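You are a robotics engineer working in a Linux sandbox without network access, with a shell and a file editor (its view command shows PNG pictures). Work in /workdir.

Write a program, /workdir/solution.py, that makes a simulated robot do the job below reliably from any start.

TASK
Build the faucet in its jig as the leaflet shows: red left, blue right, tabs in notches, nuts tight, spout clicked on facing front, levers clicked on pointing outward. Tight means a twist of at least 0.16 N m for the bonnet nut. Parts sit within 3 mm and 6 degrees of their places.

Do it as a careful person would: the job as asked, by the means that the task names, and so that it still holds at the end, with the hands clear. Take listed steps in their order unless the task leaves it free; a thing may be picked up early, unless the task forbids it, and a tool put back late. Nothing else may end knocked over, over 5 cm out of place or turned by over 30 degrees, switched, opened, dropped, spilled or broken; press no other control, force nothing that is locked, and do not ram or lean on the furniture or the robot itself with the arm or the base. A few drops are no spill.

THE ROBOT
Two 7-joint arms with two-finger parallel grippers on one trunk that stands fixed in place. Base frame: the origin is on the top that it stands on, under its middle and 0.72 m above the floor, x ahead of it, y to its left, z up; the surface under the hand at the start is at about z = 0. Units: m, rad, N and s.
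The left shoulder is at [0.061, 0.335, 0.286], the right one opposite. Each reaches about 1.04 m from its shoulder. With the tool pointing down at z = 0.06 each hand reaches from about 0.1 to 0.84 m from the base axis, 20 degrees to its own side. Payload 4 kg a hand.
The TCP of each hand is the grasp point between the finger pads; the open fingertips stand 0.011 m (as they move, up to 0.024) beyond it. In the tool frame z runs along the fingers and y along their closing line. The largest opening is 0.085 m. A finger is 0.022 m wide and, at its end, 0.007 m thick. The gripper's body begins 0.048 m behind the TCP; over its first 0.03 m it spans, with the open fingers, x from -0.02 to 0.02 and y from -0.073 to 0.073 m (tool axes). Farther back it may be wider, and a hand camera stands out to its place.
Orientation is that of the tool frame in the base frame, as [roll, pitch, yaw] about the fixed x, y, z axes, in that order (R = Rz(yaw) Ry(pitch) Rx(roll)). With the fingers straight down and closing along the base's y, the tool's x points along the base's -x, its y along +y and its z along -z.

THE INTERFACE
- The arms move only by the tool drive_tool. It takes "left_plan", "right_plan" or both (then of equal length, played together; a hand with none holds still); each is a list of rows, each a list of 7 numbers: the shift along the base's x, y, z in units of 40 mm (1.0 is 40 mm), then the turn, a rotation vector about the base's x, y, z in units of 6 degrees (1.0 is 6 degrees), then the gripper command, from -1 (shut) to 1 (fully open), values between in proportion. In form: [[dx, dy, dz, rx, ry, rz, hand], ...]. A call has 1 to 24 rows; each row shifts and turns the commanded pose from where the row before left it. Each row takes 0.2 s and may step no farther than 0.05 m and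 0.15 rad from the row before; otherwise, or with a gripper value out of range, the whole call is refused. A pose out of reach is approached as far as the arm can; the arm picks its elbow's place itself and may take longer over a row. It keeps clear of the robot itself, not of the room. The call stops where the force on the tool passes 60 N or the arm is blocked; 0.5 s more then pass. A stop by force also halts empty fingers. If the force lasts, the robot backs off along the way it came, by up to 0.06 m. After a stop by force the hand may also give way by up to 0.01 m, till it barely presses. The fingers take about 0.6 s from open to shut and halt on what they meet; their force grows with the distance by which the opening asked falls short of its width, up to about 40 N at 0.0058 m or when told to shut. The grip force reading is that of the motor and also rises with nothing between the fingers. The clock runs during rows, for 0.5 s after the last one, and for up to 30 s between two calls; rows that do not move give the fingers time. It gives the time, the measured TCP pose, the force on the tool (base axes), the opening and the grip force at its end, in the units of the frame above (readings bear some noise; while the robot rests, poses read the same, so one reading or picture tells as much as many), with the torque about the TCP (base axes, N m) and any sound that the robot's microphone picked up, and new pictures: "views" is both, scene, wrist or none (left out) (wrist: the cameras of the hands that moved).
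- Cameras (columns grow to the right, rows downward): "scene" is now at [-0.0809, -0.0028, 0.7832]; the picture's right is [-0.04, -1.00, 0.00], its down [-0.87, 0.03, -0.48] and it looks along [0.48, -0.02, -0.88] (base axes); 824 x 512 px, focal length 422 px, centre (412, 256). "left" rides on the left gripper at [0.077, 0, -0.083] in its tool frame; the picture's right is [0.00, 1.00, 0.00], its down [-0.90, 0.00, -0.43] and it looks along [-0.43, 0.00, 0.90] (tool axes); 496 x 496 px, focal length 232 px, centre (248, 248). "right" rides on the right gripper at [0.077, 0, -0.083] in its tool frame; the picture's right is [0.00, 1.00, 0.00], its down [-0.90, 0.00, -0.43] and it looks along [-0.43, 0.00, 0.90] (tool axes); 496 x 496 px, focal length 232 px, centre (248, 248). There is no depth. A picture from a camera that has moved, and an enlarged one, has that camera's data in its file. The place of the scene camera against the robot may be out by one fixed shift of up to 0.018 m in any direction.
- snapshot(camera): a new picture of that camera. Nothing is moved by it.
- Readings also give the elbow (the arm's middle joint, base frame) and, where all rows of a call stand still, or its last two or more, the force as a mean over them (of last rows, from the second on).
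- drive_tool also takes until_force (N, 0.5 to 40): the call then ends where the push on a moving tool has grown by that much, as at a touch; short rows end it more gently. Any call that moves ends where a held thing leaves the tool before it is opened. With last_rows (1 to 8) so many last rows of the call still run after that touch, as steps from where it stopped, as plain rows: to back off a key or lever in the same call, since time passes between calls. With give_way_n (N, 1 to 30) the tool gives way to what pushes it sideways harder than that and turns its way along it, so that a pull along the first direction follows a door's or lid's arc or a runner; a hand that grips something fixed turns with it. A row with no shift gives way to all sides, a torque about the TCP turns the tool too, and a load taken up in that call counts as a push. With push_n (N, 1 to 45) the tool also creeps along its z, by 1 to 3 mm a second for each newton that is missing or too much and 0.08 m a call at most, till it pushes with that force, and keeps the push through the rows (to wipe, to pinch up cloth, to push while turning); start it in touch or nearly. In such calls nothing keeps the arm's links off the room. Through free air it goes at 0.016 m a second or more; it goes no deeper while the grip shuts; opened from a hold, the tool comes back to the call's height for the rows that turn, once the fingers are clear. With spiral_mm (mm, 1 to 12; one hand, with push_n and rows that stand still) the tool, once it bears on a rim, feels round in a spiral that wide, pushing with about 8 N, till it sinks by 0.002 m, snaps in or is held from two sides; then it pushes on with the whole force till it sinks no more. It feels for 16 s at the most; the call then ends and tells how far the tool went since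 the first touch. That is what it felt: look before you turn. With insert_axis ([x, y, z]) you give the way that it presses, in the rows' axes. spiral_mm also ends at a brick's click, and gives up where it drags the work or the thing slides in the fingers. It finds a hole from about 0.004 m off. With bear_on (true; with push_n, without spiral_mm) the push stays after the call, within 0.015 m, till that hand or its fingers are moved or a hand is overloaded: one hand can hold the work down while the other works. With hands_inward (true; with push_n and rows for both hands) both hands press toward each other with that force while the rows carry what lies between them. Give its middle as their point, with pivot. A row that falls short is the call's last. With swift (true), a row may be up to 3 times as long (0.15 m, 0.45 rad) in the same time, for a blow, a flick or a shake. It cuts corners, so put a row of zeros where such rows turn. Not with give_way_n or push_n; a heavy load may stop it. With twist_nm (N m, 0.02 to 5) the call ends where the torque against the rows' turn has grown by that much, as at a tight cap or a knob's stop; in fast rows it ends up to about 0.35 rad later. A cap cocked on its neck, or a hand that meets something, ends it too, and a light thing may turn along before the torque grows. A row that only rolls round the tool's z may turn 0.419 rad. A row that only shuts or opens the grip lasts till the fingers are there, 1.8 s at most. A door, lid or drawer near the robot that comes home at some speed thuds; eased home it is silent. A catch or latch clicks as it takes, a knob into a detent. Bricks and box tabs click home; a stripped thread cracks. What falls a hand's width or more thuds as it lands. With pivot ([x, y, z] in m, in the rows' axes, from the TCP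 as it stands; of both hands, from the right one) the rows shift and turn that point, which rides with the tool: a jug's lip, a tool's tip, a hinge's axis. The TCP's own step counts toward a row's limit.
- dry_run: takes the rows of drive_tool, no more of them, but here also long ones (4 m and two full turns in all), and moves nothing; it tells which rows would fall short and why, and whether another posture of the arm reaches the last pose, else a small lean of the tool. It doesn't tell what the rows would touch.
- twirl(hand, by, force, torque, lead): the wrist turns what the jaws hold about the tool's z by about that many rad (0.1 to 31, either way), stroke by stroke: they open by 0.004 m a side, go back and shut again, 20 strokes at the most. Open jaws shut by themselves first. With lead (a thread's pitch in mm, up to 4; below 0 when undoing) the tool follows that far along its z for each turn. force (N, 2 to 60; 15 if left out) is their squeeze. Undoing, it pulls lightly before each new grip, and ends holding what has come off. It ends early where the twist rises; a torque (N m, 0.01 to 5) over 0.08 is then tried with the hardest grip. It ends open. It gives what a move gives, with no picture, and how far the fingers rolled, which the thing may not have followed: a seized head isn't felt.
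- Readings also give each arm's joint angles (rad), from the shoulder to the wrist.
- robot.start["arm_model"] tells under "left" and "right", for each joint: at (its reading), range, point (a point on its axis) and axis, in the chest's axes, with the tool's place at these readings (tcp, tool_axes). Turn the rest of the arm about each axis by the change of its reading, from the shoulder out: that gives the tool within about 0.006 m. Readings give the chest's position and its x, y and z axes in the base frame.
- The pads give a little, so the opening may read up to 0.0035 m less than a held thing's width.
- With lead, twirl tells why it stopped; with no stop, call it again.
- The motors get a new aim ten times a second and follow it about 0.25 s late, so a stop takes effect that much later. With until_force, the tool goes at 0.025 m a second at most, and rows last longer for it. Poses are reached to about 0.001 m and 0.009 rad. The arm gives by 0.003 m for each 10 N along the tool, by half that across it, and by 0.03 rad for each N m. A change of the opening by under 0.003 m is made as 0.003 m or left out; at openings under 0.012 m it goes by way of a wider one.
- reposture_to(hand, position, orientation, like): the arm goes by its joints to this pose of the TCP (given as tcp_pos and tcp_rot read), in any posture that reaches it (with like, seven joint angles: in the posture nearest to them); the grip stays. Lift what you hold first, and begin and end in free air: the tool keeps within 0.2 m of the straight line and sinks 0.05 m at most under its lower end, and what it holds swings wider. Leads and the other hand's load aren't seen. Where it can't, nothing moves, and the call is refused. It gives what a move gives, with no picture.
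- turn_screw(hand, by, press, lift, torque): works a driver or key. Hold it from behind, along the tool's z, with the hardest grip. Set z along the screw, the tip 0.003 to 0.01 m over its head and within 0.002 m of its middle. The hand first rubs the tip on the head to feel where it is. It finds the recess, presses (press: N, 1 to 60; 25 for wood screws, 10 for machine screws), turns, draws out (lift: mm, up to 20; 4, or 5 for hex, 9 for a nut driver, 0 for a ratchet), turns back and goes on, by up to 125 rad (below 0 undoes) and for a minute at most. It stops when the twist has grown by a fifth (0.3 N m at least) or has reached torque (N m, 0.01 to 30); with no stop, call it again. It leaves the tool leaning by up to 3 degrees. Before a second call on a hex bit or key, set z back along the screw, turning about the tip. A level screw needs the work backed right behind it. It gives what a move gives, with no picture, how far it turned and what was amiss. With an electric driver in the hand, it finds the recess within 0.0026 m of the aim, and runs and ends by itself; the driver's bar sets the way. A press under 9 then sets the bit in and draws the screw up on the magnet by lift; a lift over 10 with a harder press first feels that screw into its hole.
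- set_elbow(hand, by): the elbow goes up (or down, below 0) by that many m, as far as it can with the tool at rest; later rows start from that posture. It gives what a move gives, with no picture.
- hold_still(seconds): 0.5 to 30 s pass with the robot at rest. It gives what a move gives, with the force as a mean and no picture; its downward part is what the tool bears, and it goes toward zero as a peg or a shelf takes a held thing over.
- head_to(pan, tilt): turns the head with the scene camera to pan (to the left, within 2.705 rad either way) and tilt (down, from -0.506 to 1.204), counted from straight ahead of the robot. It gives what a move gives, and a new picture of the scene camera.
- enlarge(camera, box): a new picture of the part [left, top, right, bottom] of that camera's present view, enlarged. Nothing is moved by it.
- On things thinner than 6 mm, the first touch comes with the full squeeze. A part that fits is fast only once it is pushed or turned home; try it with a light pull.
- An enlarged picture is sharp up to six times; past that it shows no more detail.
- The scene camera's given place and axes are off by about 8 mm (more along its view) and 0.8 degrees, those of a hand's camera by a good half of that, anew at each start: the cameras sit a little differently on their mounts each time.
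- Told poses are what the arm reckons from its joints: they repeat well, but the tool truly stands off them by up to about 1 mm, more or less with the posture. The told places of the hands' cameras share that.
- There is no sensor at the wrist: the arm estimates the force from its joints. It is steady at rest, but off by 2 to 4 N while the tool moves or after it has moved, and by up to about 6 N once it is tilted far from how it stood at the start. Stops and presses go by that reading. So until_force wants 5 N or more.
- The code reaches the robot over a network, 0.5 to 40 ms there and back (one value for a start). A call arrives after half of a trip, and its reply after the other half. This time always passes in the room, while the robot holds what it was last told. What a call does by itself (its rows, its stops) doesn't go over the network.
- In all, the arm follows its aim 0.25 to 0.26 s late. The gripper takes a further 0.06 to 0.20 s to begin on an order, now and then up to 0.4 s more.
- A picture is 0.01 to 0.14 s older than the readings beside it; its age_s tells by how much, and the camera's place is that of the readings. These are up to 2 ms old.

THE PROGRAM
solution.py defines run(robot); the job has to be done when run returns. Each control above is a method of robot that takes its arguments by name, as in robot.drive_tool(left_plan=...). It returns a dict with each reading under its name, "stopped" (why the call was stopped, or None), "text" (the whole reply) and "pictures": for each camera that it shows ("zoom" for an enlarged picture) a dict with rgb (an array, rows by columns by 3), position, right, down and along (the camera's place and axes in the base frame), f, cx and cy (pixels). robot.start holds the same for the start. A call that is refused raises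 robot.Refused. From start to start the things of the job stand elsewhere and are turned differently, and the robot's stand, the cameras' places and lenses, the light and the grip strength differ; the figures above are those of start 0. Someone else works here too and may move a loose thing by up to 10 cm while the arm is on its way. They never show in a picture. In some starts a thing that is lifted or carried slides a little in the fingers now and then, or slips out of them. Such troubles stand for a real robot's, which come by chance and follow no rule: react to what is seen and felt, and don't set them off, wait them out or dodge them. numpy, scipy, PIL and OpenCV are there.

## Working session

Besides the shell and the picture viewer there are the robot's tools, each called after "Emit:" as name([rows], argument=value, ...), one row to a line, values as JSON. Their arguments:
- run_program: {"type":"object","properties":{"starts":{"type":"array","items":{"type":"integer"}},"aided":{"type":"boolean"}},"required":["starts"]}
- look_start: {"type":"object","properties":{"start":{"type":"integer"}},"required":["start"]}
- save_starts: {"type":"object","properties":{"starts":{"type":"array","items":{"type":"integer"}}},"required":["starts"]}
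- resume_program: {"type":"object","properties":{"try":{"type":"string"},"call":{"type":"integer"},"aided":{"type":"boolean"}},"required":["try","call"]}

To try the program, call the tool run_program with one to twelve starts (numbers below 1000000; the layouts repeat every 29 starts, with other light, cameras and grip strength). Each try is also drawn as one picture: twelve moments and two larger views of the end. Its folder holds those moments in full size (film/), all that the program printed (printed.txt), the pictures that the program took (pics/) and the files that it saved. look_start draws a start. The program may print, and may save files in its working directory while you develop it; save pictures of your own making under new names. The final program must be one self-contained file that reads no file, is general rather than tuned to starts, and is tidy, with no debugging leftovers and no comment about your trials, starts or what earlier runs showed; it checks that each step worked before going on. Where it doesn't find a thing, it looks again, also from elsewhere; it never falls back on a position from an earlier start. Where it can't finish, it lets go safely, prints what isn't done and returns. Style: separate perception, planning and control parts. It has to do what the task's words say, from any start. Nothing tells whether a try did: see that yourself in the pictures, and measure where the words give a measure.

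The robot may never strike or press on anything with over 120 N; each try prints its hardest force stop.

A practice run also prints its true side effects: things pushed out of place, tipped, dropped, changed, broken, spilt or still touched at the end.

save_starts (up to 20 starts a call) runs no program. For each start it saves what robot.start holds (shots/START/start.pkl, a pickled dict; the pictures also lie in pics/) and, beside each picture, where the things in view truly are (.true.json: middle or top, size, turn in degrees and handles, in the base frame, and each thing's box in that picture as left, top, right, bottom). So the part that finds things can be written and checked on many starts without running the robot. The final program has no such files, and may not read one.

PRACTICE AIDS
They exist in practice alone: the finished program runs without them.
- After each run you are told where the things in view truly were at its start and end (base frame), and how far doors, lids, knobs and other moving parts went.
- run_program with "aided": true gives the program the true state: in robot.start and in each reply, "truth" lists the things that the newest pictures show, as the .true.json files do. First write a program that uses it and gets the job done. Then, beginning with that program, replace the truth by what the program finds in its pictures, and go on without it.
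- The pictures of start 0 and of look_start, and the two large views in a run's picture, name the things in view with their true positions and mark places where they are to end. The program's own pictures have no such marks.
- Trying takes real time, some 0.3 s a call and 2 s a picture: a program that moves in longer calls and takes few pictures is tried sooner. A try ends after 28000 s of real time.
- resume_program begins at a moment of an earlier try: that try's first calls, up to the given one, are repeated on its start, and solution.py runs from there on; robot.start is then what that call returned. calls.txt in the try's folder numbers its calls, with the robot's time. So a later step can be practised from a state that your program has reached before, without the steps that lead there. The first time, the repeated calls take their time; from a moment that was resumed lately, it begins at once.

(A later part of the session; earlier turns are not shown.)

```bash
                            and not any(overlap(part, other) for other in world.loose)][:1]
            if any(part.kind is kind for part in world.loose):
                return
        raise Setback(f'no loose {kind.name} is to be seen')

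    def close_views(self, thing, radius, avoid=()):
        arm, views = self.arm, []
        if arm.opening < 80:
            arm.grip(85)
        for tool in plan_views(self.world, arm.reach, arm.mount, thing, arm.pose, radius, avoid=avoid):
            self.travel(tool)
            views.append(arm.look(thing.middle, radius))
        return views

    def inspect(self, part):
        """Measure a loose part from close by; tell whether it is still there."""
        kind, world = part.kind, self.world
        views = self.close_views(part, kind.shape.radius + 22)
        others = world.things(but=part)
        for attitudes_, radius in ((kind.rests, 9), (kind.rests + kind.tumbles, 24)):
            poses = [part.pose] + [placed(pose, part.middle - pose[:3, :3] @ kind.shape.middle) for pose in attitudes_]
            share, seen = locate(kind, views, poses, radius, np.arange(-12, 13, 2.4), others, [world.fixtures])
            print('  inspect', kind.name, round(share, 2))
            if share > 1.2 * LEAST_QUALITY:
                part.pose = seen.pose
                return True
        return False

    def examine(self, part, place):
        """Measure the body, and a part that has been put at its place."""
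        world = self.world
        frame = Thing(world.body.shape, world.body.pose) if part.kind.name != 'spout' else part
        views = self.close_views(joined(part, frame), 88 + 30 * (part.kind.name == 'spout') + 20 * ('lever' in part.kind.name))
        refit_body(world, views, but=part)
        home = place.nearest(world, part.pose)
        spins = (-14, -7, 0, 7, 14) if place.period else around(5, 60) if place.finish == 'screw' else (0,)
        others = world.things(but=part)
        share, seen = locate(part.kind, views, [home @ turn(z=spin) for spin in spins], 2,
                             np.arange(0, place.entry + 4, 1.5), others)
        print('  examine', place.name, round(share, 2), seen and np.round(place.error(world, seen.pose), 1))
        if share < LEAST_QUALITY:
            raise Setback('the part is not to be seen at its place')
        part.pose = seen.pose

    def look_in_hand(self):
        """Measure how the held part sits between the fingers."""
        arm, part = self.arm, self.held
        part.pose = arm.pose @ self.in_hand
        centre = apply(part.pose, part.shape.middle * [part.kind.name != 'spout', 1, 1])
        view = arm.look(centre, min(part.shape.radius, 48) + 12)
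        share = fit_in_hand(part, view)
        change = inverse(self.in_hand) @ inverse(arm.pose) @ part.pose
        print('  in hand', round(share, 2), change[:3, 3].round(1), rotation_vector(change).round(1))
        if share > 0.6 * LEAST_QUALITY:
            self.in_hand = inverse(arm.pose) @ part.pose

    # ---- handling --------------------------------------------------------------------

    def take(self, part, grasp, opening):
        """Grip a part, after a last look at it from just above."""
        arm = self.arm
        self.travel(part.pose @ grasp.pose @ shift(z=-BACK_OFF))
        before, others = part.pose, self.world.things(but=part)
        view = arm.look(part.middle, min(part.shape.radius, 60) + 14)
        fit(part, [view], [1, 1, 0.3, 0.5, 0.5, 1.5], others, start=1.5)
        share = quality(part, [view], others)
        print('  last look', round(share, 2), (part.pose - before)[:3, 3].round(1), rotation_vector(part.pose @ inverse(before)).round(1))
        if share < 0.8 * LEAST_QUALITY or np.linalg.norm((part.pose - before)[:3, 3]) > 3.5:
            part.pose = before
            raise Setback('the part is no longer where it was')
        arm.grip(opening)
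        tool, tips = part.pose @ grasp.pose, [0, 0, fingertip(grasp.width)]
        self.check(arm.settle(tool @ shift(z=-BACK_OFF), tips), 'the hand was stopped above the part')
        stopped = arm.advance(BACK_OFF * tool[:3, 2], 9)
        if stopped and np.linalg.norm(arm.pose[:3, 3] - tool[:3, 3]) > 2.5:
            arm.move(tool @ shift(z=-BACK_OFF), 12)
            raise Setback('the fingers met something on their way to the part')
        arm.settle(tool, tips)
        arm.grip(0)
        print('  gripped', round(arm.opening, 1), grasp.width)
        if not grasp.width - 4 < arm.opening < grasp.width + 1.5:
            self.withdraw(opening)
            raise Setback('the fingers did not close on the part')
        self.held, self.width = part, grasp.width
        self.in_hand = shift(*(inverse(arm.pose) @ tool)[:3, 3] * [1, 0, 1]) @ inverse(grasp.pose)

    def lift(self, height):
        start = to_pose(self.arm.aim)
        for rise, step in ((min(height, 12), 4), (height, 12)):
            self.check(self.arm.move(shift(z=rise) @ start, step), 'the part could not be lifted')

    def hold_at(self, pose):
        """Bring the held part to a pose."""
        self.check(self.arm.settle(pose @ inverse(self.in_hand), self.in_hand[:3, 3]), 'the part was stopped')

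    def set_down(self, transfer):
        """Put the held part down in a free spot."""
        arm, part = self.arm, self.held
        self.travel(shift(z=25) @ transfer.goal @ inverse(self.in_hand))
        self.look_in_hand()
        self.hold_at(shift(z=8) @ transfer.goal)
        stopped = arm.advance([0, 0, -13], 5, step=2)
        self.check(stopped if stopped and 'left the tool' in stopped else None, '')
        self.withdraw(transfer.release)
        part.staged = True

    def height_over(self, place):
        return place.error(self.world, self.arm.pose @ self.in_hand)[1]

    def push_on(self, place):
        """Lower the held part on to its place till it meets resistance."""
        stopped = self.arm.advance([0, 0, -self.height_over(place) - 2], 6, step=4)
        self.check(stopped if stopped and 'left the tool' in stopped else None, '')
        print('  contact at', round(self.height_over(place), 1))

    def insert(self, place, transfer):
        """Put the held part on its place, feeling for the way if it lands on a rim."""
        arm = self.arm
        self.travel(shift(z=place.entry + 12) @ transfer.goal @ inverse(self.in_hand))
        self.look_in_hand()
        for attempt in range(4):
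            goal = place.nearest(self.world, arm.pose @ self.in_hand)
            self.hold_at(shift(z=place.entry + 4) @ goal)
            self.push_on(place)
            if self.height_over(place) > place.engaged:
                self.look_in_hand()
            if self.height_over(place) > place.engaged and attempt > 0:
                arm.lean_on(-UP, 8, spiral_mm=3)
                self.push_on(place)
            if self.height_over(place) <= place.engaged:
                return
            self.lift(place.entry + 5 - self.height_over(place))
        raise Setback('the part does not go on to its place')

    def drive_home(self, part, place, release):
        """Push or screw the held part home, and let go of it."""
        arm, clicks = self.arm, self.clicks_before
        if place.finish == 'screw':
            for _ in range(4):
                stopped = arm.twirl(by=31, force=15, torque=NUT_TORQUE, lead=1.5)
                print('  twirl', stopped, round(self.height_over(place), 1))
                if stopped:
                    part.fast = 'rose to the torque' in stopped
                    break
            self.in_hand = inverse(arm.pose) @ place.nearest(self.world, part.pose)
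        elif place.push > 6:
            arm.advance([0, 0, -max(self.height_over(place), 0) - 0.3 * place.push], place.push, step=2)
            part.fast = part.fast or arm.clicks > clicks
            print('  pushed to', round(self.height_over(place), 1), part.fast)
        self.withdraw(release)

    def press(self, part, place, force):
        """Press a part home with the shut fingertips."""
        arm, clicks = self.arm, self.arm.clicks
        points = part.shape.points
        top = points[np.hypot(points[:, 0] - 14 * (part.kind.name == 'spout'), points[:, 1]) < 3]
        tool = plan_touch(self.world, arm.reach, part, apply(part.pose, [top[:, 0].mean(), 0, top[:, 2].max()]))
        arm.grip(0)
        self.travel(shift(z=15) @ tool)
        arm.settle(shift(z=6) @ tool, [0, 0, fingertip(0)])
        height = max(place.error(self.world, part.pose)[1], 0)
        arm.advance([0, 0, -6 - height - 0.4 * force], min(force, 40), step=3)
        if force > 40:
            arm.lean_on(-UP, force, rows=10)
        part.fast = part.fast or arm.clicks > clicks
        print('  pressed', round((arm.pose - tool)[2, 3] + height, 1), part.fast)
        arm.move(shift(z=25) @ tool, 10)

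    def rework(self, part, place):
        """Take hold of a part that is on its place, turn it right and drive it home."""
        world, arm = self.world, self.arm
        goal = place.nearest(world, part.pose)
        options = [grasp for grasp in grasps(part) if grasp.pitch == 0]
        transfer = plan_transfer(world, arm.reach, part, options, lambda grasp: [(0, goal)])
        if transfer is None:
            raise Setback('the fingers cannot get at the part')
        self.take(part, transfer.grasp, transfer.opening)
        self.clicks_before = arm.clicks
        self.hold_at(shift(z=max(self.height_over(place), 0) + 0.5) @ goal)
        self.push_on(place)
        self.drive_home(part, place, transfer.release)

    # ---- the steps -------------------------------------------------------------------

    def fetch(self, place):
        """Move a loose part one move nearer to a place; give the part if it is on that place now."""
        world, arm, kind = self.world, self.arm, self.kinds[place.kind]
        home = world.body.pose @ place.home
        if not any(part.kind is kind for part in world.loose):
            self.survey(kind)
        part = min((part for part in world.loose if part.kind is kind),
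                   key=lambda part: (not hasattr(part, 'staged'), np.linalg.norm(part.middle - home[:3, 3])))
        if not self.inspect(part):
            world.loose.remove(part)
            self.survey(kind)
            return None
        if not place.holds(world, part.pose):
            def reachable(transfer):
                tools = [pose @ transfer.grasp.pose for pose in (part.pose, transfer.goal)]
                return arm.can_follow([shift(z=60) @ tools[0], tools[0], shift(z=60) @ tools[0],
                                       shift(z=60) @ tools[1], tools[1]])
            transfer, mounts = plan_step(world, arm.reach, part, place, reachable)
            if transfer is None:
                raise Setback('the fingers cannot get at the part')
            print('  plan', mounts, round(transfer.cost, 1), transfer.grasp.pitch, transfer.opening, transfer.release,
                  arm.reach.state(part.pose @ transfer.grasp.pose).round(), arm.reach.state(transfer.goal @ transfer.grasp.pose).round())
            self.take(part, transfer.grasp, transfer.opening)
            self.lift(BACK_OFF)
            if not mounts:
                self.set_down(transfer)
                return None
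            self.clicks_before = arm.clicks
            self.insert(place, transfer)
            self.drive_home(part, place, transfer.release)
        return part

    def fill(self, place):
        """Get a part home at a place, and see that it is."""
        world, part, presses = self.world, None, 0
        for _ in range(ATTEMPTS):
            try:
                if part is None:
                    part = self.fetch(place)
                    if part is None:
                        continue
                elif place.finish in ('press', 'click') and abs(place.error(world, part.pose)[3]) < 4.5 and presses < 3:
                    self.press(part, place, 45 if presses else 35)
                    presses += 1
                else:
                    self.rework(part, place)
                    presses = 0
                self.examine(part, place)
                if not place.holds(world, part.pose):
                    part = None
                elif place.is_met(world, part.pose) and (part.fast or place.finish in ('', 'press')):
                    world.loose.remove(part)
                    world.mounted.append(part)
                    part.pose = place.nearest(world, part.pose)
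                    self.filled[place.name] = part
                    return
            except (Setback, self.robot.Refused) as setback:
                print(f'{place.name}: {setback}')
                self.make_safe()
                part = None
        raise Setback(f'the {place.name} could not be fitted')

    def make_safe(self):
        """Put down what the hand holds, and get the hand into free air."""
        arm, world, part = self.arm, self.world, self.held
        if part:
            part.pose = arm.pose @ self.in_hand
            try:
                spot = free_spots(world, arm.reach, part)[0]
                goal = world.resting(part.shape, placed(part.pose, 0), spot)
                self.lift(30)
                self.set_down(Transfer(None, 0, goal, self.width + 12, 0))
            except Setback:
                if self.held:
                    arm.advance([0, 0, -arm.pose[2, 3]], 6)
                    self.withdraw(self.width + 8)
        elif min(hand_room(world, world.things(), arm.pose, arm.opening)) < 8:
            arm.move(to_pose(arm.aim) @ shift(z=-BACK_OFF), 12)

    def build(self):
        self.find_kit()
        self.learn_kit()
        print('found', [(part.kind.name, round(part.share, 2)) for part in self.world.loose])
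        for step in self.steps:
            for place in step:
                print(place.name, self.arm.reply['time_s'])
                self.fill(place)

    def finish(self):
        """Take the hand clear, and tell what is not done."""
        if self.arm:
            self.make_safe()
            self.park(self.arm)
        left = [place.name for place in self.todo if place.name not in self.filled]
        print('Not fitted: ' + ', '.join(left) if left else 'The faucet is built.')


def run(robot):
    builder = Builder(robot)
    try:
        builder.build()
    except (Setback, robot.Refused) as setback:
        print(f'Giving up: {setback}')
    builder.finish()
E
./build.sh
cat > t_plan.py <<'E'
from dev import *
import json
def layout(s):
    T={}
    for c in ['scene','left','right']:
        for x in json.load(open(f'shots/{s}/pics/000_{c}.true.json'))['things']: T[x['name'],tuple(x['centre'])]=x
    T=list(T.values());b=[t for t in T if 'board' in t['name']][0]
    w=World();w.put_board(shift(b['centre'][0]*1000,b['centre'][1]*1000)@turn(z=b['yaw']))
    for t in T:
        n=NAME.get(t['name'])
        if not n: continue
        k=KINDS[n];c=np.array(t['centre'])*1000;loc=apply(inverse(w.board.pose),c)
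        if t['tilt']<1: P=tpose(n,t);P[2,3]=round(t['foot_top_z'][0]*1000)
        else:
            if 'lever' in n: A=turn(z=t['yaw']+YAW0.get(n,0))@turn(y=t['tilt'])
            elif 'cart' in n: A=turn(z=t['yaw']-90)@turn(y=90)@turn(z=90)
            else: A=w.board.pose@turn(z=-90 if loc[1]<-135 else 180)@turn(y=t['tilt'])
            P=placed(A,0);P=placed(P,c-apply(P,k.shape.middle))
        w.loose.append(Part(k,P))
    return w
if __name__=='__main__':
  for s in map(int,sys.argv[1:]):
    w=layout(s);st=pickle.load(open(f'shots/{s}/start.pkl','rb'));reach=Reach(st,'left' if w.body.pose[1,1]<0 else 'right');out=[];t0=time.time()
    for place in [p for step in leaflet_steps() for p in step]:
        c=[p for p in w.loose if p.kind.name==place.kind]
        if not c: out.append(place.name+' unseen');continue
        part=min(c,key=lambda p:np.linalg.norm(p.middle-(w.body.pose@place.home)[:3,3]));o=''
        for k in range(4):
            tr,m=plan_step(w,reach,part,place)
            if tr is None: o+=' NONE';break
            if not m or tr.cost>4 or k: o+=f" {'M' if m else 'S'}{tr.cost:.0f}/p{tr.grasp.pitch}/t{angle_between((part.pose@tr.grasp.pose)[:3,2],-UP):.0f}/g{(tr.opening-tr.grasp.width)/2:.0f},{(tr.release-tr.grasp.width)/2:.0f}"
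            part.pose=tr.goal;part.staged=True
            if m: break
        part.pose=w.body.pose@place.home;w.loose.remove(part);w.mounted.append(part)
        if o: out.append(place.name+o)
    print(s,round(time.time()-t0),'; '.join(out),flush=True)
E
export OPENBLAS_NUM_THREADS=1; timeout 500 python t_plan.py 1 3 10 > /tmp/a 2>&1 & timeout 500 python t_plan.py 0 24; wait; cat /tmp/a
```

```text
0 116 right cartridge S21/p60/t33/g7,7 S8/p60/t30/g7,7 M0/p0/t0/g7,7; right nut S15/p50/t50/g7,7 M1/p0/t0/g7,7
24 153 left cartridge NONE; right cartridge S12/p90/t0/g7,7 S8/p60/t30/g7,7 M0/p0/t0/g7,7; left nut S10/p50/t50/g4,7 M1/p0/t0/g7,7; collar S3/p20/t25/g7,7 M4/p0/t0/g7,3
1 111 
3 123 right nut S1/p10/t10/g7,7 M1/p0/t0/g7,7; left lever NONE
10 120 right cartridge S8/p60/t30/g7,7 M0/p0/t0/g7,7; right lever M6/p0/t0/g7,7
```

```bash
cd /workdir && wc -l src/*.py && cat src/a_geometry.py src/b_shapes.py
```

```text
  300 src/a_geometry.py
  248 src/b_shapes.py
  495 src/c_perception.py
  379 src/d_planning.py
  526 src/e_control.py
 1948 total
"""Assemble a two-handle faucet in its jig.

Lengths are in mm, angles in degrees, poses are 4 x 4 matrices in the base frame.
The parts of this file: geometry, the kit's shapes, perception, planning, control.
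"""
import functools
import itertools
from dataclasses import dataclass

import cv2
import numpy as np
from scipy.spatial.transform import Rotation

cv2.setNumThreads(1)

# ======================================================================================
# Geometry
# ======================================================================================

UP = np.array([0.0, 0.0, 1.0])


def shift(x=0.0, y=0.0, z=0.0):
    pose = np.eye(4)
    pose[:3, 3] = x, y, z
    return pose


def turn(x=0.0, y=0.0, z=0.0):
    """The pose that only rotates, by this rotation vector."""
    pose = np.eye(4)
    pose[:3, :3] = cv2.Rodrigues(np.radians([x, y, z], dtype=float))[0]
    return pose


def inverse(pose):
    return np.linalg.inv(pose)


def apply(pose, points):
    return np.asarray(points) @ pose[:3, :3].T + pose[:3, 3]


def placed(pose, position):
    """The same attitude at another position."""
    pose = pose.copy()
    pose[:3, 3] = position
    return pose


def rotation_vector(pose):
    return Rotation.from_matrix(pose[:3, :3]).as_rotvec(degrees=True)


def unit(vectors):
    return vectors / np.maximum(np.linalg.norm(vectors, axis=-1, keepdims=True), 1e-9)


def dot(a, b):
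    return np.einsum('...i,...i->...', a, b)


def angle_between(a, b):
    return np.degrees(np.arccos(np.clip(dot(unit(a), unit(b)), -1, 1)))


def heading(vector):
    return np.degrees(np.arctan2(vector[..., 1], vector[..., 0]))


def wrap(angle, period=360.0):
    return (angle + period / 2) % period - period / 2


def ramp(value, zero, one):
    return np.clip((value - zero) / (one - zero), 0, 1)


# Materials, as the cameras tell them apart.
PLAIN, RED, BLUE, BRASS, WHITE, DARK, STEEL, MAT, WOOD = range(9)


class Solid:
    """A profile swept round the z axis: round or with flat sides, and stretched along x.

    The profile lists (radius, z) counterclockwise. A third entry changes the material from
    that corner on. With `half`, only the side y > 0 is there.
    """

    def __init__(self, profile, material=PLAIN, sides=0, stretch=0.0, half=False, step=1.5):
        self.sides, self.stretch, self.half = sides, stretch, half
        corners, materials = [], []
        for corner in profile:
            material = corner[2] if len(corner) > 2 else material
            corners.append(corner[:2])
            materials.append(material)
        self.corners = np.array(corners, float)
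        self._tabulate_distance()
        self._mesh(materials, step)

    def _tabulate_distance(self):
        low, high = self.corners.min(0), self.corners.max(0)
        self.cell = max(0.2, (high - low).max() / 300)
        self.origin = np.array([-2.0, low[1] - 6])
        width, height = ((high + 6 - self.origin) / self.cell).astype(int)
        outline = self.corners - [5, 0] * (self.corners[:, :1] == 0)
        inside = np.zeros((height, width), np.uint8)
        cv2.fillPoly(inside, [np.round((outline - self.origin) / self.cell * 16).astype(np.int32)],
                     1, shift=4)
        depth, gap = (cv2.distanceTransform(m, cv2.DIST_L2, 5) for m in (inside, 1 - inside))
        self.table = (gap - np.maximum(depth - 1, 0)) * self.cell

    def _ring(self, step):
        """Vertices round the axis, as core + radius * mitre."""
        radius = self.corners[:, 0].max()
        count = self.sides or 4 * max(5, round(np.pi * radius / step / 2))
        angles = (np.arange(count + 1) + 0.5) * 2 * np.pi / count
        if self.half:
            angles = np.linspace(0, np.pi, count // 2 + 1)
        mitre = np.c_[np.cos(angles), np.sin(angles)] / (np.cos(np.pi / count) if self.sides else 1)
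        core = np.sign(mitre) * [self.stretch, 0]
        lengths = np.linalg.norm(np.diff(core + radius * mitre, axis=0), axis=1)
        return subdivide(np.c_[core, mitre], np.round(lengths / step))[0]

    def _mesh(self, materials, step):
        corners = self.corners if self.corners[0, 0] == 0 else np.r_[self.corners, self.corners[:1]]
        lengths = np.linalg.norm(np.diff(corners, axis=0), axis=1)
        stations, segment = subdivide(corners, np.round(lengths / step))
        ring = self._ring(step)
        grid = np.zeros((len(stations), len(ring), 3))
        grid[..., :2] = ring[:, :2] + np.maximum(stations[:, 0, None, None], 0.01) * ring[:, 2:]
        grid[..., 2] = stations[:, 1, None]
        self.grid = grid
        self.centres = (grid[1:, 1:] + grid[1:, :-1] + grid[:-1, 1:] + grid[:-1, :-1]) / 4
        self.areas = np.cross(grid[1:, 1:] - grid[:-1, :-1], grid[1:, :-1] - grid[:-1, 1:]) / 2
        self.materials = np.repeat(np.array(materials)[segment, None], len(ring) - 1, axis=1)

    def edges(self):
        """Mesh edges: middle, vector, and the normal and material of the face on each side."""
        faces = np.dstack([unit(self.areas), self.materials])
        first = int(self.corners[0, 0] == 0)
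        groups = [(self.grid[:-1, :-1], self.grid[:-1, 1:], np.roll(faces, 1, 0), np.s_[first:]),
                  (self.grid[:-1, :-1], self.grid[1:, :-1], np.roll(faces, 1, 1), np.s_[:, int(self.half):])]
        rows = np.concatenate([np.dstack([(a + b) / 2, b - a, faces, other])[keep].reshape(-1, 14)
                               for a, b, other, keep in groups])
        return rows[np.abs(rows[:, 6:10] - rows[:, 10:14]).max(1) > 1e-3]

    def distance(self, points):
        """Signed distance of points from the surface."""
        x, y = np.abs(points[:, 0]) - self.stretch, np.abs(points[:, 1])
        if self.sides == 4:
            radius = np.maximum(x, y)
        elif self.sides == 6:
            radius = np.maximum(x, 0.5 * x + 0.866 * y)
        else:
            radius = np.hypot(np.maximum(x, 0), y)
        u, v = (radius - self.origin[0]) / self.cell, (points[:, 2] - self.origin[1]) / self.cell
        height, width = self.table.shape
        uc, vc = np.minimum(u, width - 1), np.clip(v, 0, height - 1)
        distance = self.table[(vc + 0.5).astype(int), (uc + 0.5).astype(int)]
        distance = distance + np.hypot(u - uc, v - vc) * self.cell
        return np.maximum(distance, -points[:, 1]) if self.half else distance


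def subdivide(rows, pieces):
    """Split each step between rows into so many pieces; also tell each piece's step."""
    pieces = np.maximum(pieces, 1).astype(int)
    step = np.repeat(np.arange(len(pieces)), pieces)
    share = np.concatenate([np.arange(n) / n for n in pieces])[:, None]
    return np.r_[rows[step] * (1 - share) + rows[step + 1] * share, rows[-1:]], step


def lathe(profile, material=PLAIN, at=np.eye(4), **options):
    return Solid(profile, material, **options), at


def post(radius, low, high, material=PLAIN, at=np.eye(4), **options):
    return lathe([(0, low), (radius, low), (radius, high), (0, high)], material, at, **options)


def box(x, y, z, material=PLAIN, at=np.eye(4), **options):
    """A box between the given pairs of bounds."""
    half_x, half_y = (x[1] - x[0]) / 2, (y[1] - y[0]) / 2
    frame = at @ shift(np.mean(x), np.mean(y)) @ turn(z=90 * (half_y > half_x))
    return post(min(half_x, half_y), *z, material, frame, sides=4, stretch=abs(half_x - half_y), **options)


class Shape:
    """Solids joined into one rigid thing."""

    def __init__(self, *pieces):
        self.pieces = pieces
        self.inverses = [inverse(frame) for _, frame in pieces]
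        self.clouds = [apply(frame, solid.grid.reshape(-1, 3)) for solid, frame in pieces]
        self.bounds = np.array([[cloud.min(0), cloud.max(0)] for cloud in self.clouds])
        self.low, self.high = self.bounds[:, 0].min(0), self.bounds[:, 1].max(0)
        self.middle = (self.low + self.high) / 2
        self.radius = max(np.linalg.norm(cloud - self.middle, axis=1).max() for cloud in self.clouds)

    def distance(self, points, limit=15.0):
        """Signed distance of points from the surface, up to a limit."""
        result = np.full(len(points), limit)
        x, y, z = np.ascontiguousarray(points.T)
        for (solid, _), back, (low, high) in zip(self.pieces, self.inverses, self.bounds):
            low, high = low - limit, high + limit
            near = np.flatnonzero((x > low[0]) & (x < high[0]) & (y > low[1]) & (y < high[1])
                                  & (z > low[2]) & (z < high[2]))
            if len(near):
                result[near] = np.minimum(result[near], solid.distance(apply(back, points[near])))
        return result

    def hides(self, points, eye):
        """Which points have some of this shape between them and the eye."""
        rays = unit(eye - points)
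        along = dot(self.middle - points, rays)
        half = np.sqrt(np.maximum(self.radius ** 2 - dot(self.middle - points, self.middle - points)
                                  + along ** 2, 0))
        start = np.maximum(along - half, 0) + 0.8
        end = np.minimum(along + half, np.linalg.norm(eye - points, axis=1) - 30)
        hidden = np.zeros(len(points), bool)
        todo = np.flatnonzero(start < end)
        if len(todo):
            count = int(min((end - start)[todo].max() / 2, 40)) + 2
            reach = start[todo, None] + (end - start)[todo, None] * np.linspace(0, 1, count) ** 1.3
            samples = points[todo, None] + reach[..., None] * rays[todo, None]
            hidden[todo] = self.distance(samples.reshape(-1, 3), 0.0).reshape(-1, count).min(1) < -0.3
        return hidden

    def _exposed(self, rows_of, vectors):
        """Rows of all solids (a point, then vectors), less those inside another solid."""
        kept = []
        for index, (solid, frame) in enumerate(self.pieces):
            rows = rows_of(solid)
            rows[:, :3] = apply(frame, rows[:, :3])
            for k in vectors:
                rows[:, k:k + 3] = rows[:, k:k + 3] @ frame[:3, :3].T
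            for other, back in enumerate(self.inverses):
                if other != index:
                    depth = self.pieces[other][0].distance(apply(back, rows[:, :3]))
                    rows = rows[depth > (0.01 if other > index else -0.1)]
            kept.append(rows)
        return np.concatenate(kept)

    def edges(self):
        return self._exposed(Solid.edges, (3, 6, 10))

    def creases(self):
        edges = self.edges
        return (dot(edges[:, 6:9], edges[:, 10:13]) < 0.8) | (edges[:, 9] != edges[:, 13])

    def faces(self):
        """Mesh faces: middle, area vector and material."""
        return self._exposed(lambda s: np.dstack([s.centres, s.areas, s.materials]).reshape(-1, 7), (3,))

    def points(self):
        """Points spread over the surface, some 3 mm apart at least."""
        cloud = np.concatenate(self.clouds)
        return cloud[np.unique(np.round(cloud / 3), axis=0, return_index=True)[1]]


@dataclass(eq=False)
class Thing:
    shape: Shape
    pose: np.ndarray

    @property
    def middle(self):
        return apply(self.pose, self.shape.middle)

    @property
    def points(self):
        return apply(self.pose, self.shape.points)

    def distance(self, points, limit=15.0):
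        return self.shape.distance(apply(inverse(self.pose), points), limit)

    def hides(self, points, eye):
        back = inverse(self.pose)
        return self.shape.hides(apply(back, points), apply(back, eye))


def joined(*things):
    """Things as one rigid thing, in the frame of the first."""
    pose = things[0].pose
    return Thing(Shape(*[(solid, inverse(pose) @ thing.pose @ frame)
                         for thing in things for solid, frame in thing.shape.pieces]), pose)


def lean(pose):
    """How far a frame's z axis is from straight up."""
    return angle_between(pose[:3, 2], UP)


def levelled(pose):
    """The pose turned about its origin till its z axis is straight up."""
    return placed(turn(*unit(np.cross(pose[:3, 2], UP)) * lean(pose)) @ pose, pose[:3, 3])


# ======================================================================================
# The kit and the robot's hand. A part's frame has z up its axis and its origin at its foot.
# ======================================================================================

MAT_TOP = 12.0
BOARD_HALF = np.array([320.0, 135.0])
JIG = shift(0, -70)                      # the body's frame in the board's; the front is toward -y
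HOLDERS = dict(rod=[shift(-220, 45, MAT_TOP)], spout=[shift(-40, 50, MAT_TOP)],
               ring=[shift(-210, y, 20) for y in (-90, -25)],
               lever=[shift(x, -85, MAT_TOP) @ turn(z=90) for x in (225, 285)])
SEAT_X, GUIDE_Y, DECK_TOP = 51.0, 23.0, 64.0


def cartridge_shape(colour):
    """The tabs point along x."""
    return Shape(
        lathe([(0, 0), (7.4, 0), (9, 1.6), (9, 13.3, DARK), (9, 14.4, colour), (9, 26.1), (4.35, 26.1, BRASS),
               (4.35, 58), (3.4, 60), (0, 60)], colour, step=1.0),
        box((-11.8, 11.8), (-1.8, 1.8), (21.1, 26.09), colour, step=0.7))


def ring_shape():
    return Shape(lathe([(5.2, 0), (11.65, 0), (11.65, 3.9), (5.2, 3.9)], WHITE, step=1.0))


def nut_shape():
    """Two of the flats face along x."""
    return Shape(lathe([(0, 13), (11, 13), (11, 0), (14.3, 0), (15.5, 1.2), (15.5, 15), (14.2, 16), (0, 16)],
                       BRASS, sides=6),
                 post(5.55, 14, 16.05, DARK, step=1.0))


def bell_shape():
    return Shape(lathe([(0, 40), (18, 36), (21.5, 0), (23.6, 0), (23.6, 3.3), (21.8, 6.3), (21.1, 29), (19.5, 36.7),
                        (15, 43), (10.7, 46), (6.2, 46, DARK), (0, 46)], STEEL))


def collar_shape():
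    return Shape(lathe([(0, 0), (9.1, 0, STEEL), (17.1, 0), (17, 9), (14.3, 13.8), (13.5, 22), (9.1, 22, PLAIN),
                        (9.1, 0.3, DARK), (0, 0.3)], DARK, step=1.2))


def rod_shape():
    return Shape(lathe([(0, 0), (2.2, 0), (2.2, 58.2), (6.8, 63), (6.8, 74), (4.5, 78), (0, 78)], STEEL, step=1.2))


def spout_shape():
    """The arch leads toward x."""
    bend, rise, tube = 45, 82, 10.4
    circle = [(bend + tube * np.cos(a), tube * np.sin(a)) for a in np.arange(28) * np.pi / 14]
    riser = [(tube, rise + 1), (0, rise + 1)]
    return Shape(
        lathe(circle, STEEL, shift(bend, 0, rise) @ turn(x=90), half=True, step=3),
        lathe([(0, 20), (8.6, 20), (8.6, 0), (12, 0), (12, 22), (tube, 23), *riser], STEEL, step=2),
        lathe([(0, 60), (11.7, 60), (11.7, 73), (tube, 74), *riser], STEEL, shift(2 * bend), step=2))


def lever_shape(colour):
    """The arm points along x."""
    return Shape(
        lathe([(0, 12), (4.5, 12), (4.5, 0), (9.8, 0), (11.3, 1.5), (11.3, 21.3), (9.6, 23.5), (7.65, 23.6, colour),
               (7.6, 24), (0, 24)], STEEL, step=1.2),
        lathe([(0, 8), (3.6, 8), (3.6, 12), (5.7, 57), (4, 59.5), (0, 59.5)], STEEL,
              shift(0, 0, 16) @ turn(y=86.5), step=1.2))


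def body_shape():
    """Its frame lies on the table under the spigot."""
    seat = [(9.9, 63), (12.4, 63), (12.4, 90), (9.9, 90)]
    return Shape(
        lathe([(0, 53), (28, 53), (28, 61), (27, 63.2), (25, DECK_TOP), (0, DECK_TOP)], STEEL,
              stretch=SEAT_X, step=2.5),
        lathe(seat, BRASS, shift(-SEAT_X)), lathe(seat, BRASS, shift(SEAT_X)),
        lathe([(4.7, 63), (8.4, 63), (8.4, 102), (7, 104), (4.7, 104)], BRASS, step=1.2),
        lathe([(2.6, 63), (5, 63), (5, 88), (3.7, 88, DARK), (2.6, 85)], STEEL, shift(0, GUIDE_Y), step=1.2))


def board_shape():
    """Its frame lies on the table under its middle."""
    half = BOARD_HALF[1]
    return Shape(lathe([(0, 0), (half, 0), (half, MAT_TOP), (half - 8, MAT_TOP, MAT), (0, MAT_TOP)], WOOD,
                       sides=4, stretch=BOARD_HALF[0] - half, step=6))


def fixtures_shape():
    """The jig, holders and rests on the board."""
    pieces = [box((-91, 91), (-35, 35), (11, 52), WOOD, JIG, step=4),
              lathe([(3, -1), (8, -1), (8, 22), (3, 22)], WOOD, HOLDERS['rod'][0], step=2),
              post(11.5, -1, 59.5, WOOD, HOLDERS['spout'][0] @ shift(90), step=2)]
    for at in HOLDERS['ring']:
        pieces += [lathe([(0, -9), (7.5, -9), (7.5, 0), (4, 0), (4, 6.5), (0, 6.5)], WOOD, at),
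                   lathe([(9.7, -9), (13.5, -9), (13.5, 1), (9.7, 1)], WOOD, at @ shift(60), step=2)]
    for at in HOLDERS['lever']:
        pieces += [post(3.7, -1, 10, WOOD, at), box((46, 58), (-8, 8), (-1, 12), WOOD, at, step=2)]
    return Shape(*pieces)


def leaflet_shape():
    """The room behind the board in which the leaflet leans."""
    return Shape(box((-340, 340), (0, 40), (-10, 340), at=shift(0, 146) @ turn(x=-35.7), step=40))


def trunk_shape():
    return Shape(post(47, 0, 55, step=10), box((-50, 100), (-25, 25), (72, 115), step=15),
                 box((-120, 45), (-25, 25), (50, 800), step=40),
                 *[post(50, 0, 330, at=shift(60, y), step=30) for y in (-330, 330)])


def fingertip(opening):
    """How far the fingertips stand beyond the TCP."""
    return 24 - 57 * (1 - np.sqrt(1 - (opening / 114 - 0.103) ** 2))


def link(start, end, half_width):
    """A bar of the gripper between two points (y, z) of the tool frame."""
    y, z = np.subtract(end, start)
    frame = shift(0, *start) @ turn(x=np.degrees(np.arctan2(-y, z)))
    return box((-half_width, half_width), (-6, 6), (-3, np.hypot(y, z) + 3), at=frame, step=6)


@functools.cache
def palm_pieces():
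    return (box((-20, 20), (-25, 25), (-100, -48), step=7), box((-20, 20), (-72, 72), (-92, -68), step=9),
            post(38, -140, -98, step=12), post(48, -370, -140, step=20),
            box((-52, -30), (-15, 15), (-120, -83), step=8), box((65, 99), (-15, 15), (-115, -83), step=8),
            box((35, 80), (-50, 50), (-175, -133), step=12))


@functools.cache
def gripper_shape(opening):
    """The hand with its camera and wrist, in the tool frame."""
    y, tip = opening / 2, fingertip(opening)
    finger = [box((-11, 11), (y, y + 7), (tip - 37.5, tip), step=3),
              box((-8, 8), (y + 7, y + 14), (tip - 40, tip - 6.5), step=4),
              link((y + 10, tip - 42), (y + 27, tip - 46), 15),
              link((y + 27, tip - 46), (64, -76), 15),
              link((y + 8, tip - 45), (13, -80), 20)]
    return Shape(*finger, *[(solid, turn(z=180) @ frame) for solid, frame in finger], *palm_pieces())


def around(count, span=360):
    return np.arange(count) * span / count


def attitudes(*families):
    """Rotations from (tilt, headings of the tilt, spins about the part's own axis)."""
    return [turn(z=lean) @ turn(y=tilt) @ turn(z=spin)
            for tilt, leans, spins in families for lean in leans for spin in spins]


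@dataclass
class Waist:
    """The length of a part's axis by which the fingers can take it."""
    low: float
    high: float
    width: float
    tip: float             # where on the axis the fingertips should end
    spins: tuple = ()      # the turns of the hand about the axis that suit; any, if there are none
    pitch: float = 20      # how far the hand may lean from the axis when it mounts the part


@dataclass(eq=False)
class Kind:
    """What is known of a kind of part before it is seen."""
    name: str
    shape: Shape
    colour: int            # the material that gives it away
    waist: Waist
    rests: list            # the attitudes that it commonly rests in
    tumbles: list          # further attitudes that it may have after a fall

    @property
    def holders(self):
        return HOLDERS.get(self.name.split()[-1], [])


def make_kinds():
    upright, inverted = (0, [0], [0]), (180, [0], [0])
    kinds = [
        Kind('ring', ring_shape(), WHITE, Waist(0, 4, 23.2, -0.5, pitch=10),
             attitudes(upright), attitudes((25, around(8), [0]), (50, around(12), [0]))),
        Kind('nut', nut_shape(), BRASS, Waist(1, 15, 31, 4, tuple(around(6) + 30), pitch=0),
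             attitudes((0, [0], around(5, 60))),
             attitudes((22, around(8), around(3, 60)), (90, around(18), [0]), (180, [0], around(5, 60)))),
        Kind('bell', bell_shape(), STEEL, Waist(7, 29, 43.4, 13),
             attitudes(upright, (12, around(6), [0]), (22, around(12), [0])),
             attitudes((40, around(12), [0]), (94, around(24), [0]), inverted)),
        Kind('collar', collar_shape(), STEEL, Waist(0, 9, 34, 2.5),
             attitudes(upright, (17, around(6), [0]), (32, around(12), [0])),
             attitudes((90, around(24), [0]), inverted)),
        Kind('rod', rod_shape(), STEEL, Waist(63, 74, 13.6, 60, pitch=60),
             attitudes(upright), attitudes((86, around(48), [0]))),
        Kind('spout', spout_shape(), STEEL, Waist(40, 82, 20.8, 68, (0, 180, 90, -90), pitch=60),
             attitudes((0, [0], around(48))), attitudes((90, around(48), [90, -90])))]
    for name, colour in (('red', RED), ('blue', BLUE)):
        kinds += [
            Kind(name + ' cartridge', cartridge_shape(colour), colour, Waist(28, 58, 8.8, 34),
                 attitudes((0, [0], around(12, 180)), (90, around(30), [55, 90, 125])),
                 attitudes((15, around(8), around(4, 180)), (75, around(24), [90]), (105, around(24), [90]))),
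            Kind(name + ' lever', lever_shape(colour), colour, Waist(2, 21, 22.8, 5, (180, 0, 90, -90)),
                 attitudes((0, around(36), [0]), (15, around(36), [0]), (28, around(36), [0])),
                 attitudes((90, around(36), [85, -85]), (180, around(36), [0])))]
    return {kind.name: kind for kind in kinds}


class Part(Thing):
    def __init__(self, kind, pose):
        super().__init__(kind.shape, pose)
        self.kind = kind
        self.fast = False      # it has clicked on, or has been screwed tight


class World:
    """Where the things stand, as last seen."""

    def __init__(self):
        self.board, self.fixtures, self.leaflet, self.body, self.trunk = (
            Thing(shape(), np.eye(4)) for shape in (board_shape, fixtures_shape, leaflet_shape, body_shape, trunk_shape))
        self.loose, self.mounted = [], []
        self.put_board(np.eye(4))

    def put_board(self, pose, with_body=True):
        self.board.pose = self.fixtures.pose = self.leaflet.pose = pose
        if with_body:
            self.body.pose = pose @ JIG

    def put_body(self, pose):
        change = pose @ inverse(self.body.pose)
        for thing in [self.body, *self.mounted]:
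            thing.pose = change @ thing.pose

    def things(self, but=None):
        """All that stands on the table or the board."""
        return [thing for thing in [self.fixtures, self.body, self.leaflet, self.trunk, *self.mounted, *self.loose]
                if thing is not but]

    def floor(self, points):
        """The height of the table or the board under these points."""
        local = apply(inverse(self.board.pose), points)
        return MAT_TOP * (np.abs(local[..., :2]) < BOARD_HALF + 1).all(-1)

    def resting(self, shape, attitude, place):
        """The pose of a shape in that attitude with its middle over a place, and standing on the floor."""
        pose = placed(attitude, np.r_[place[:2], 0] - attitude[:3, :3] @ shape.middle)
        points = apply(pose, shape.points)
        return shift(z=np.max(self.floor(points) - points[:, 2])) @ pose
```

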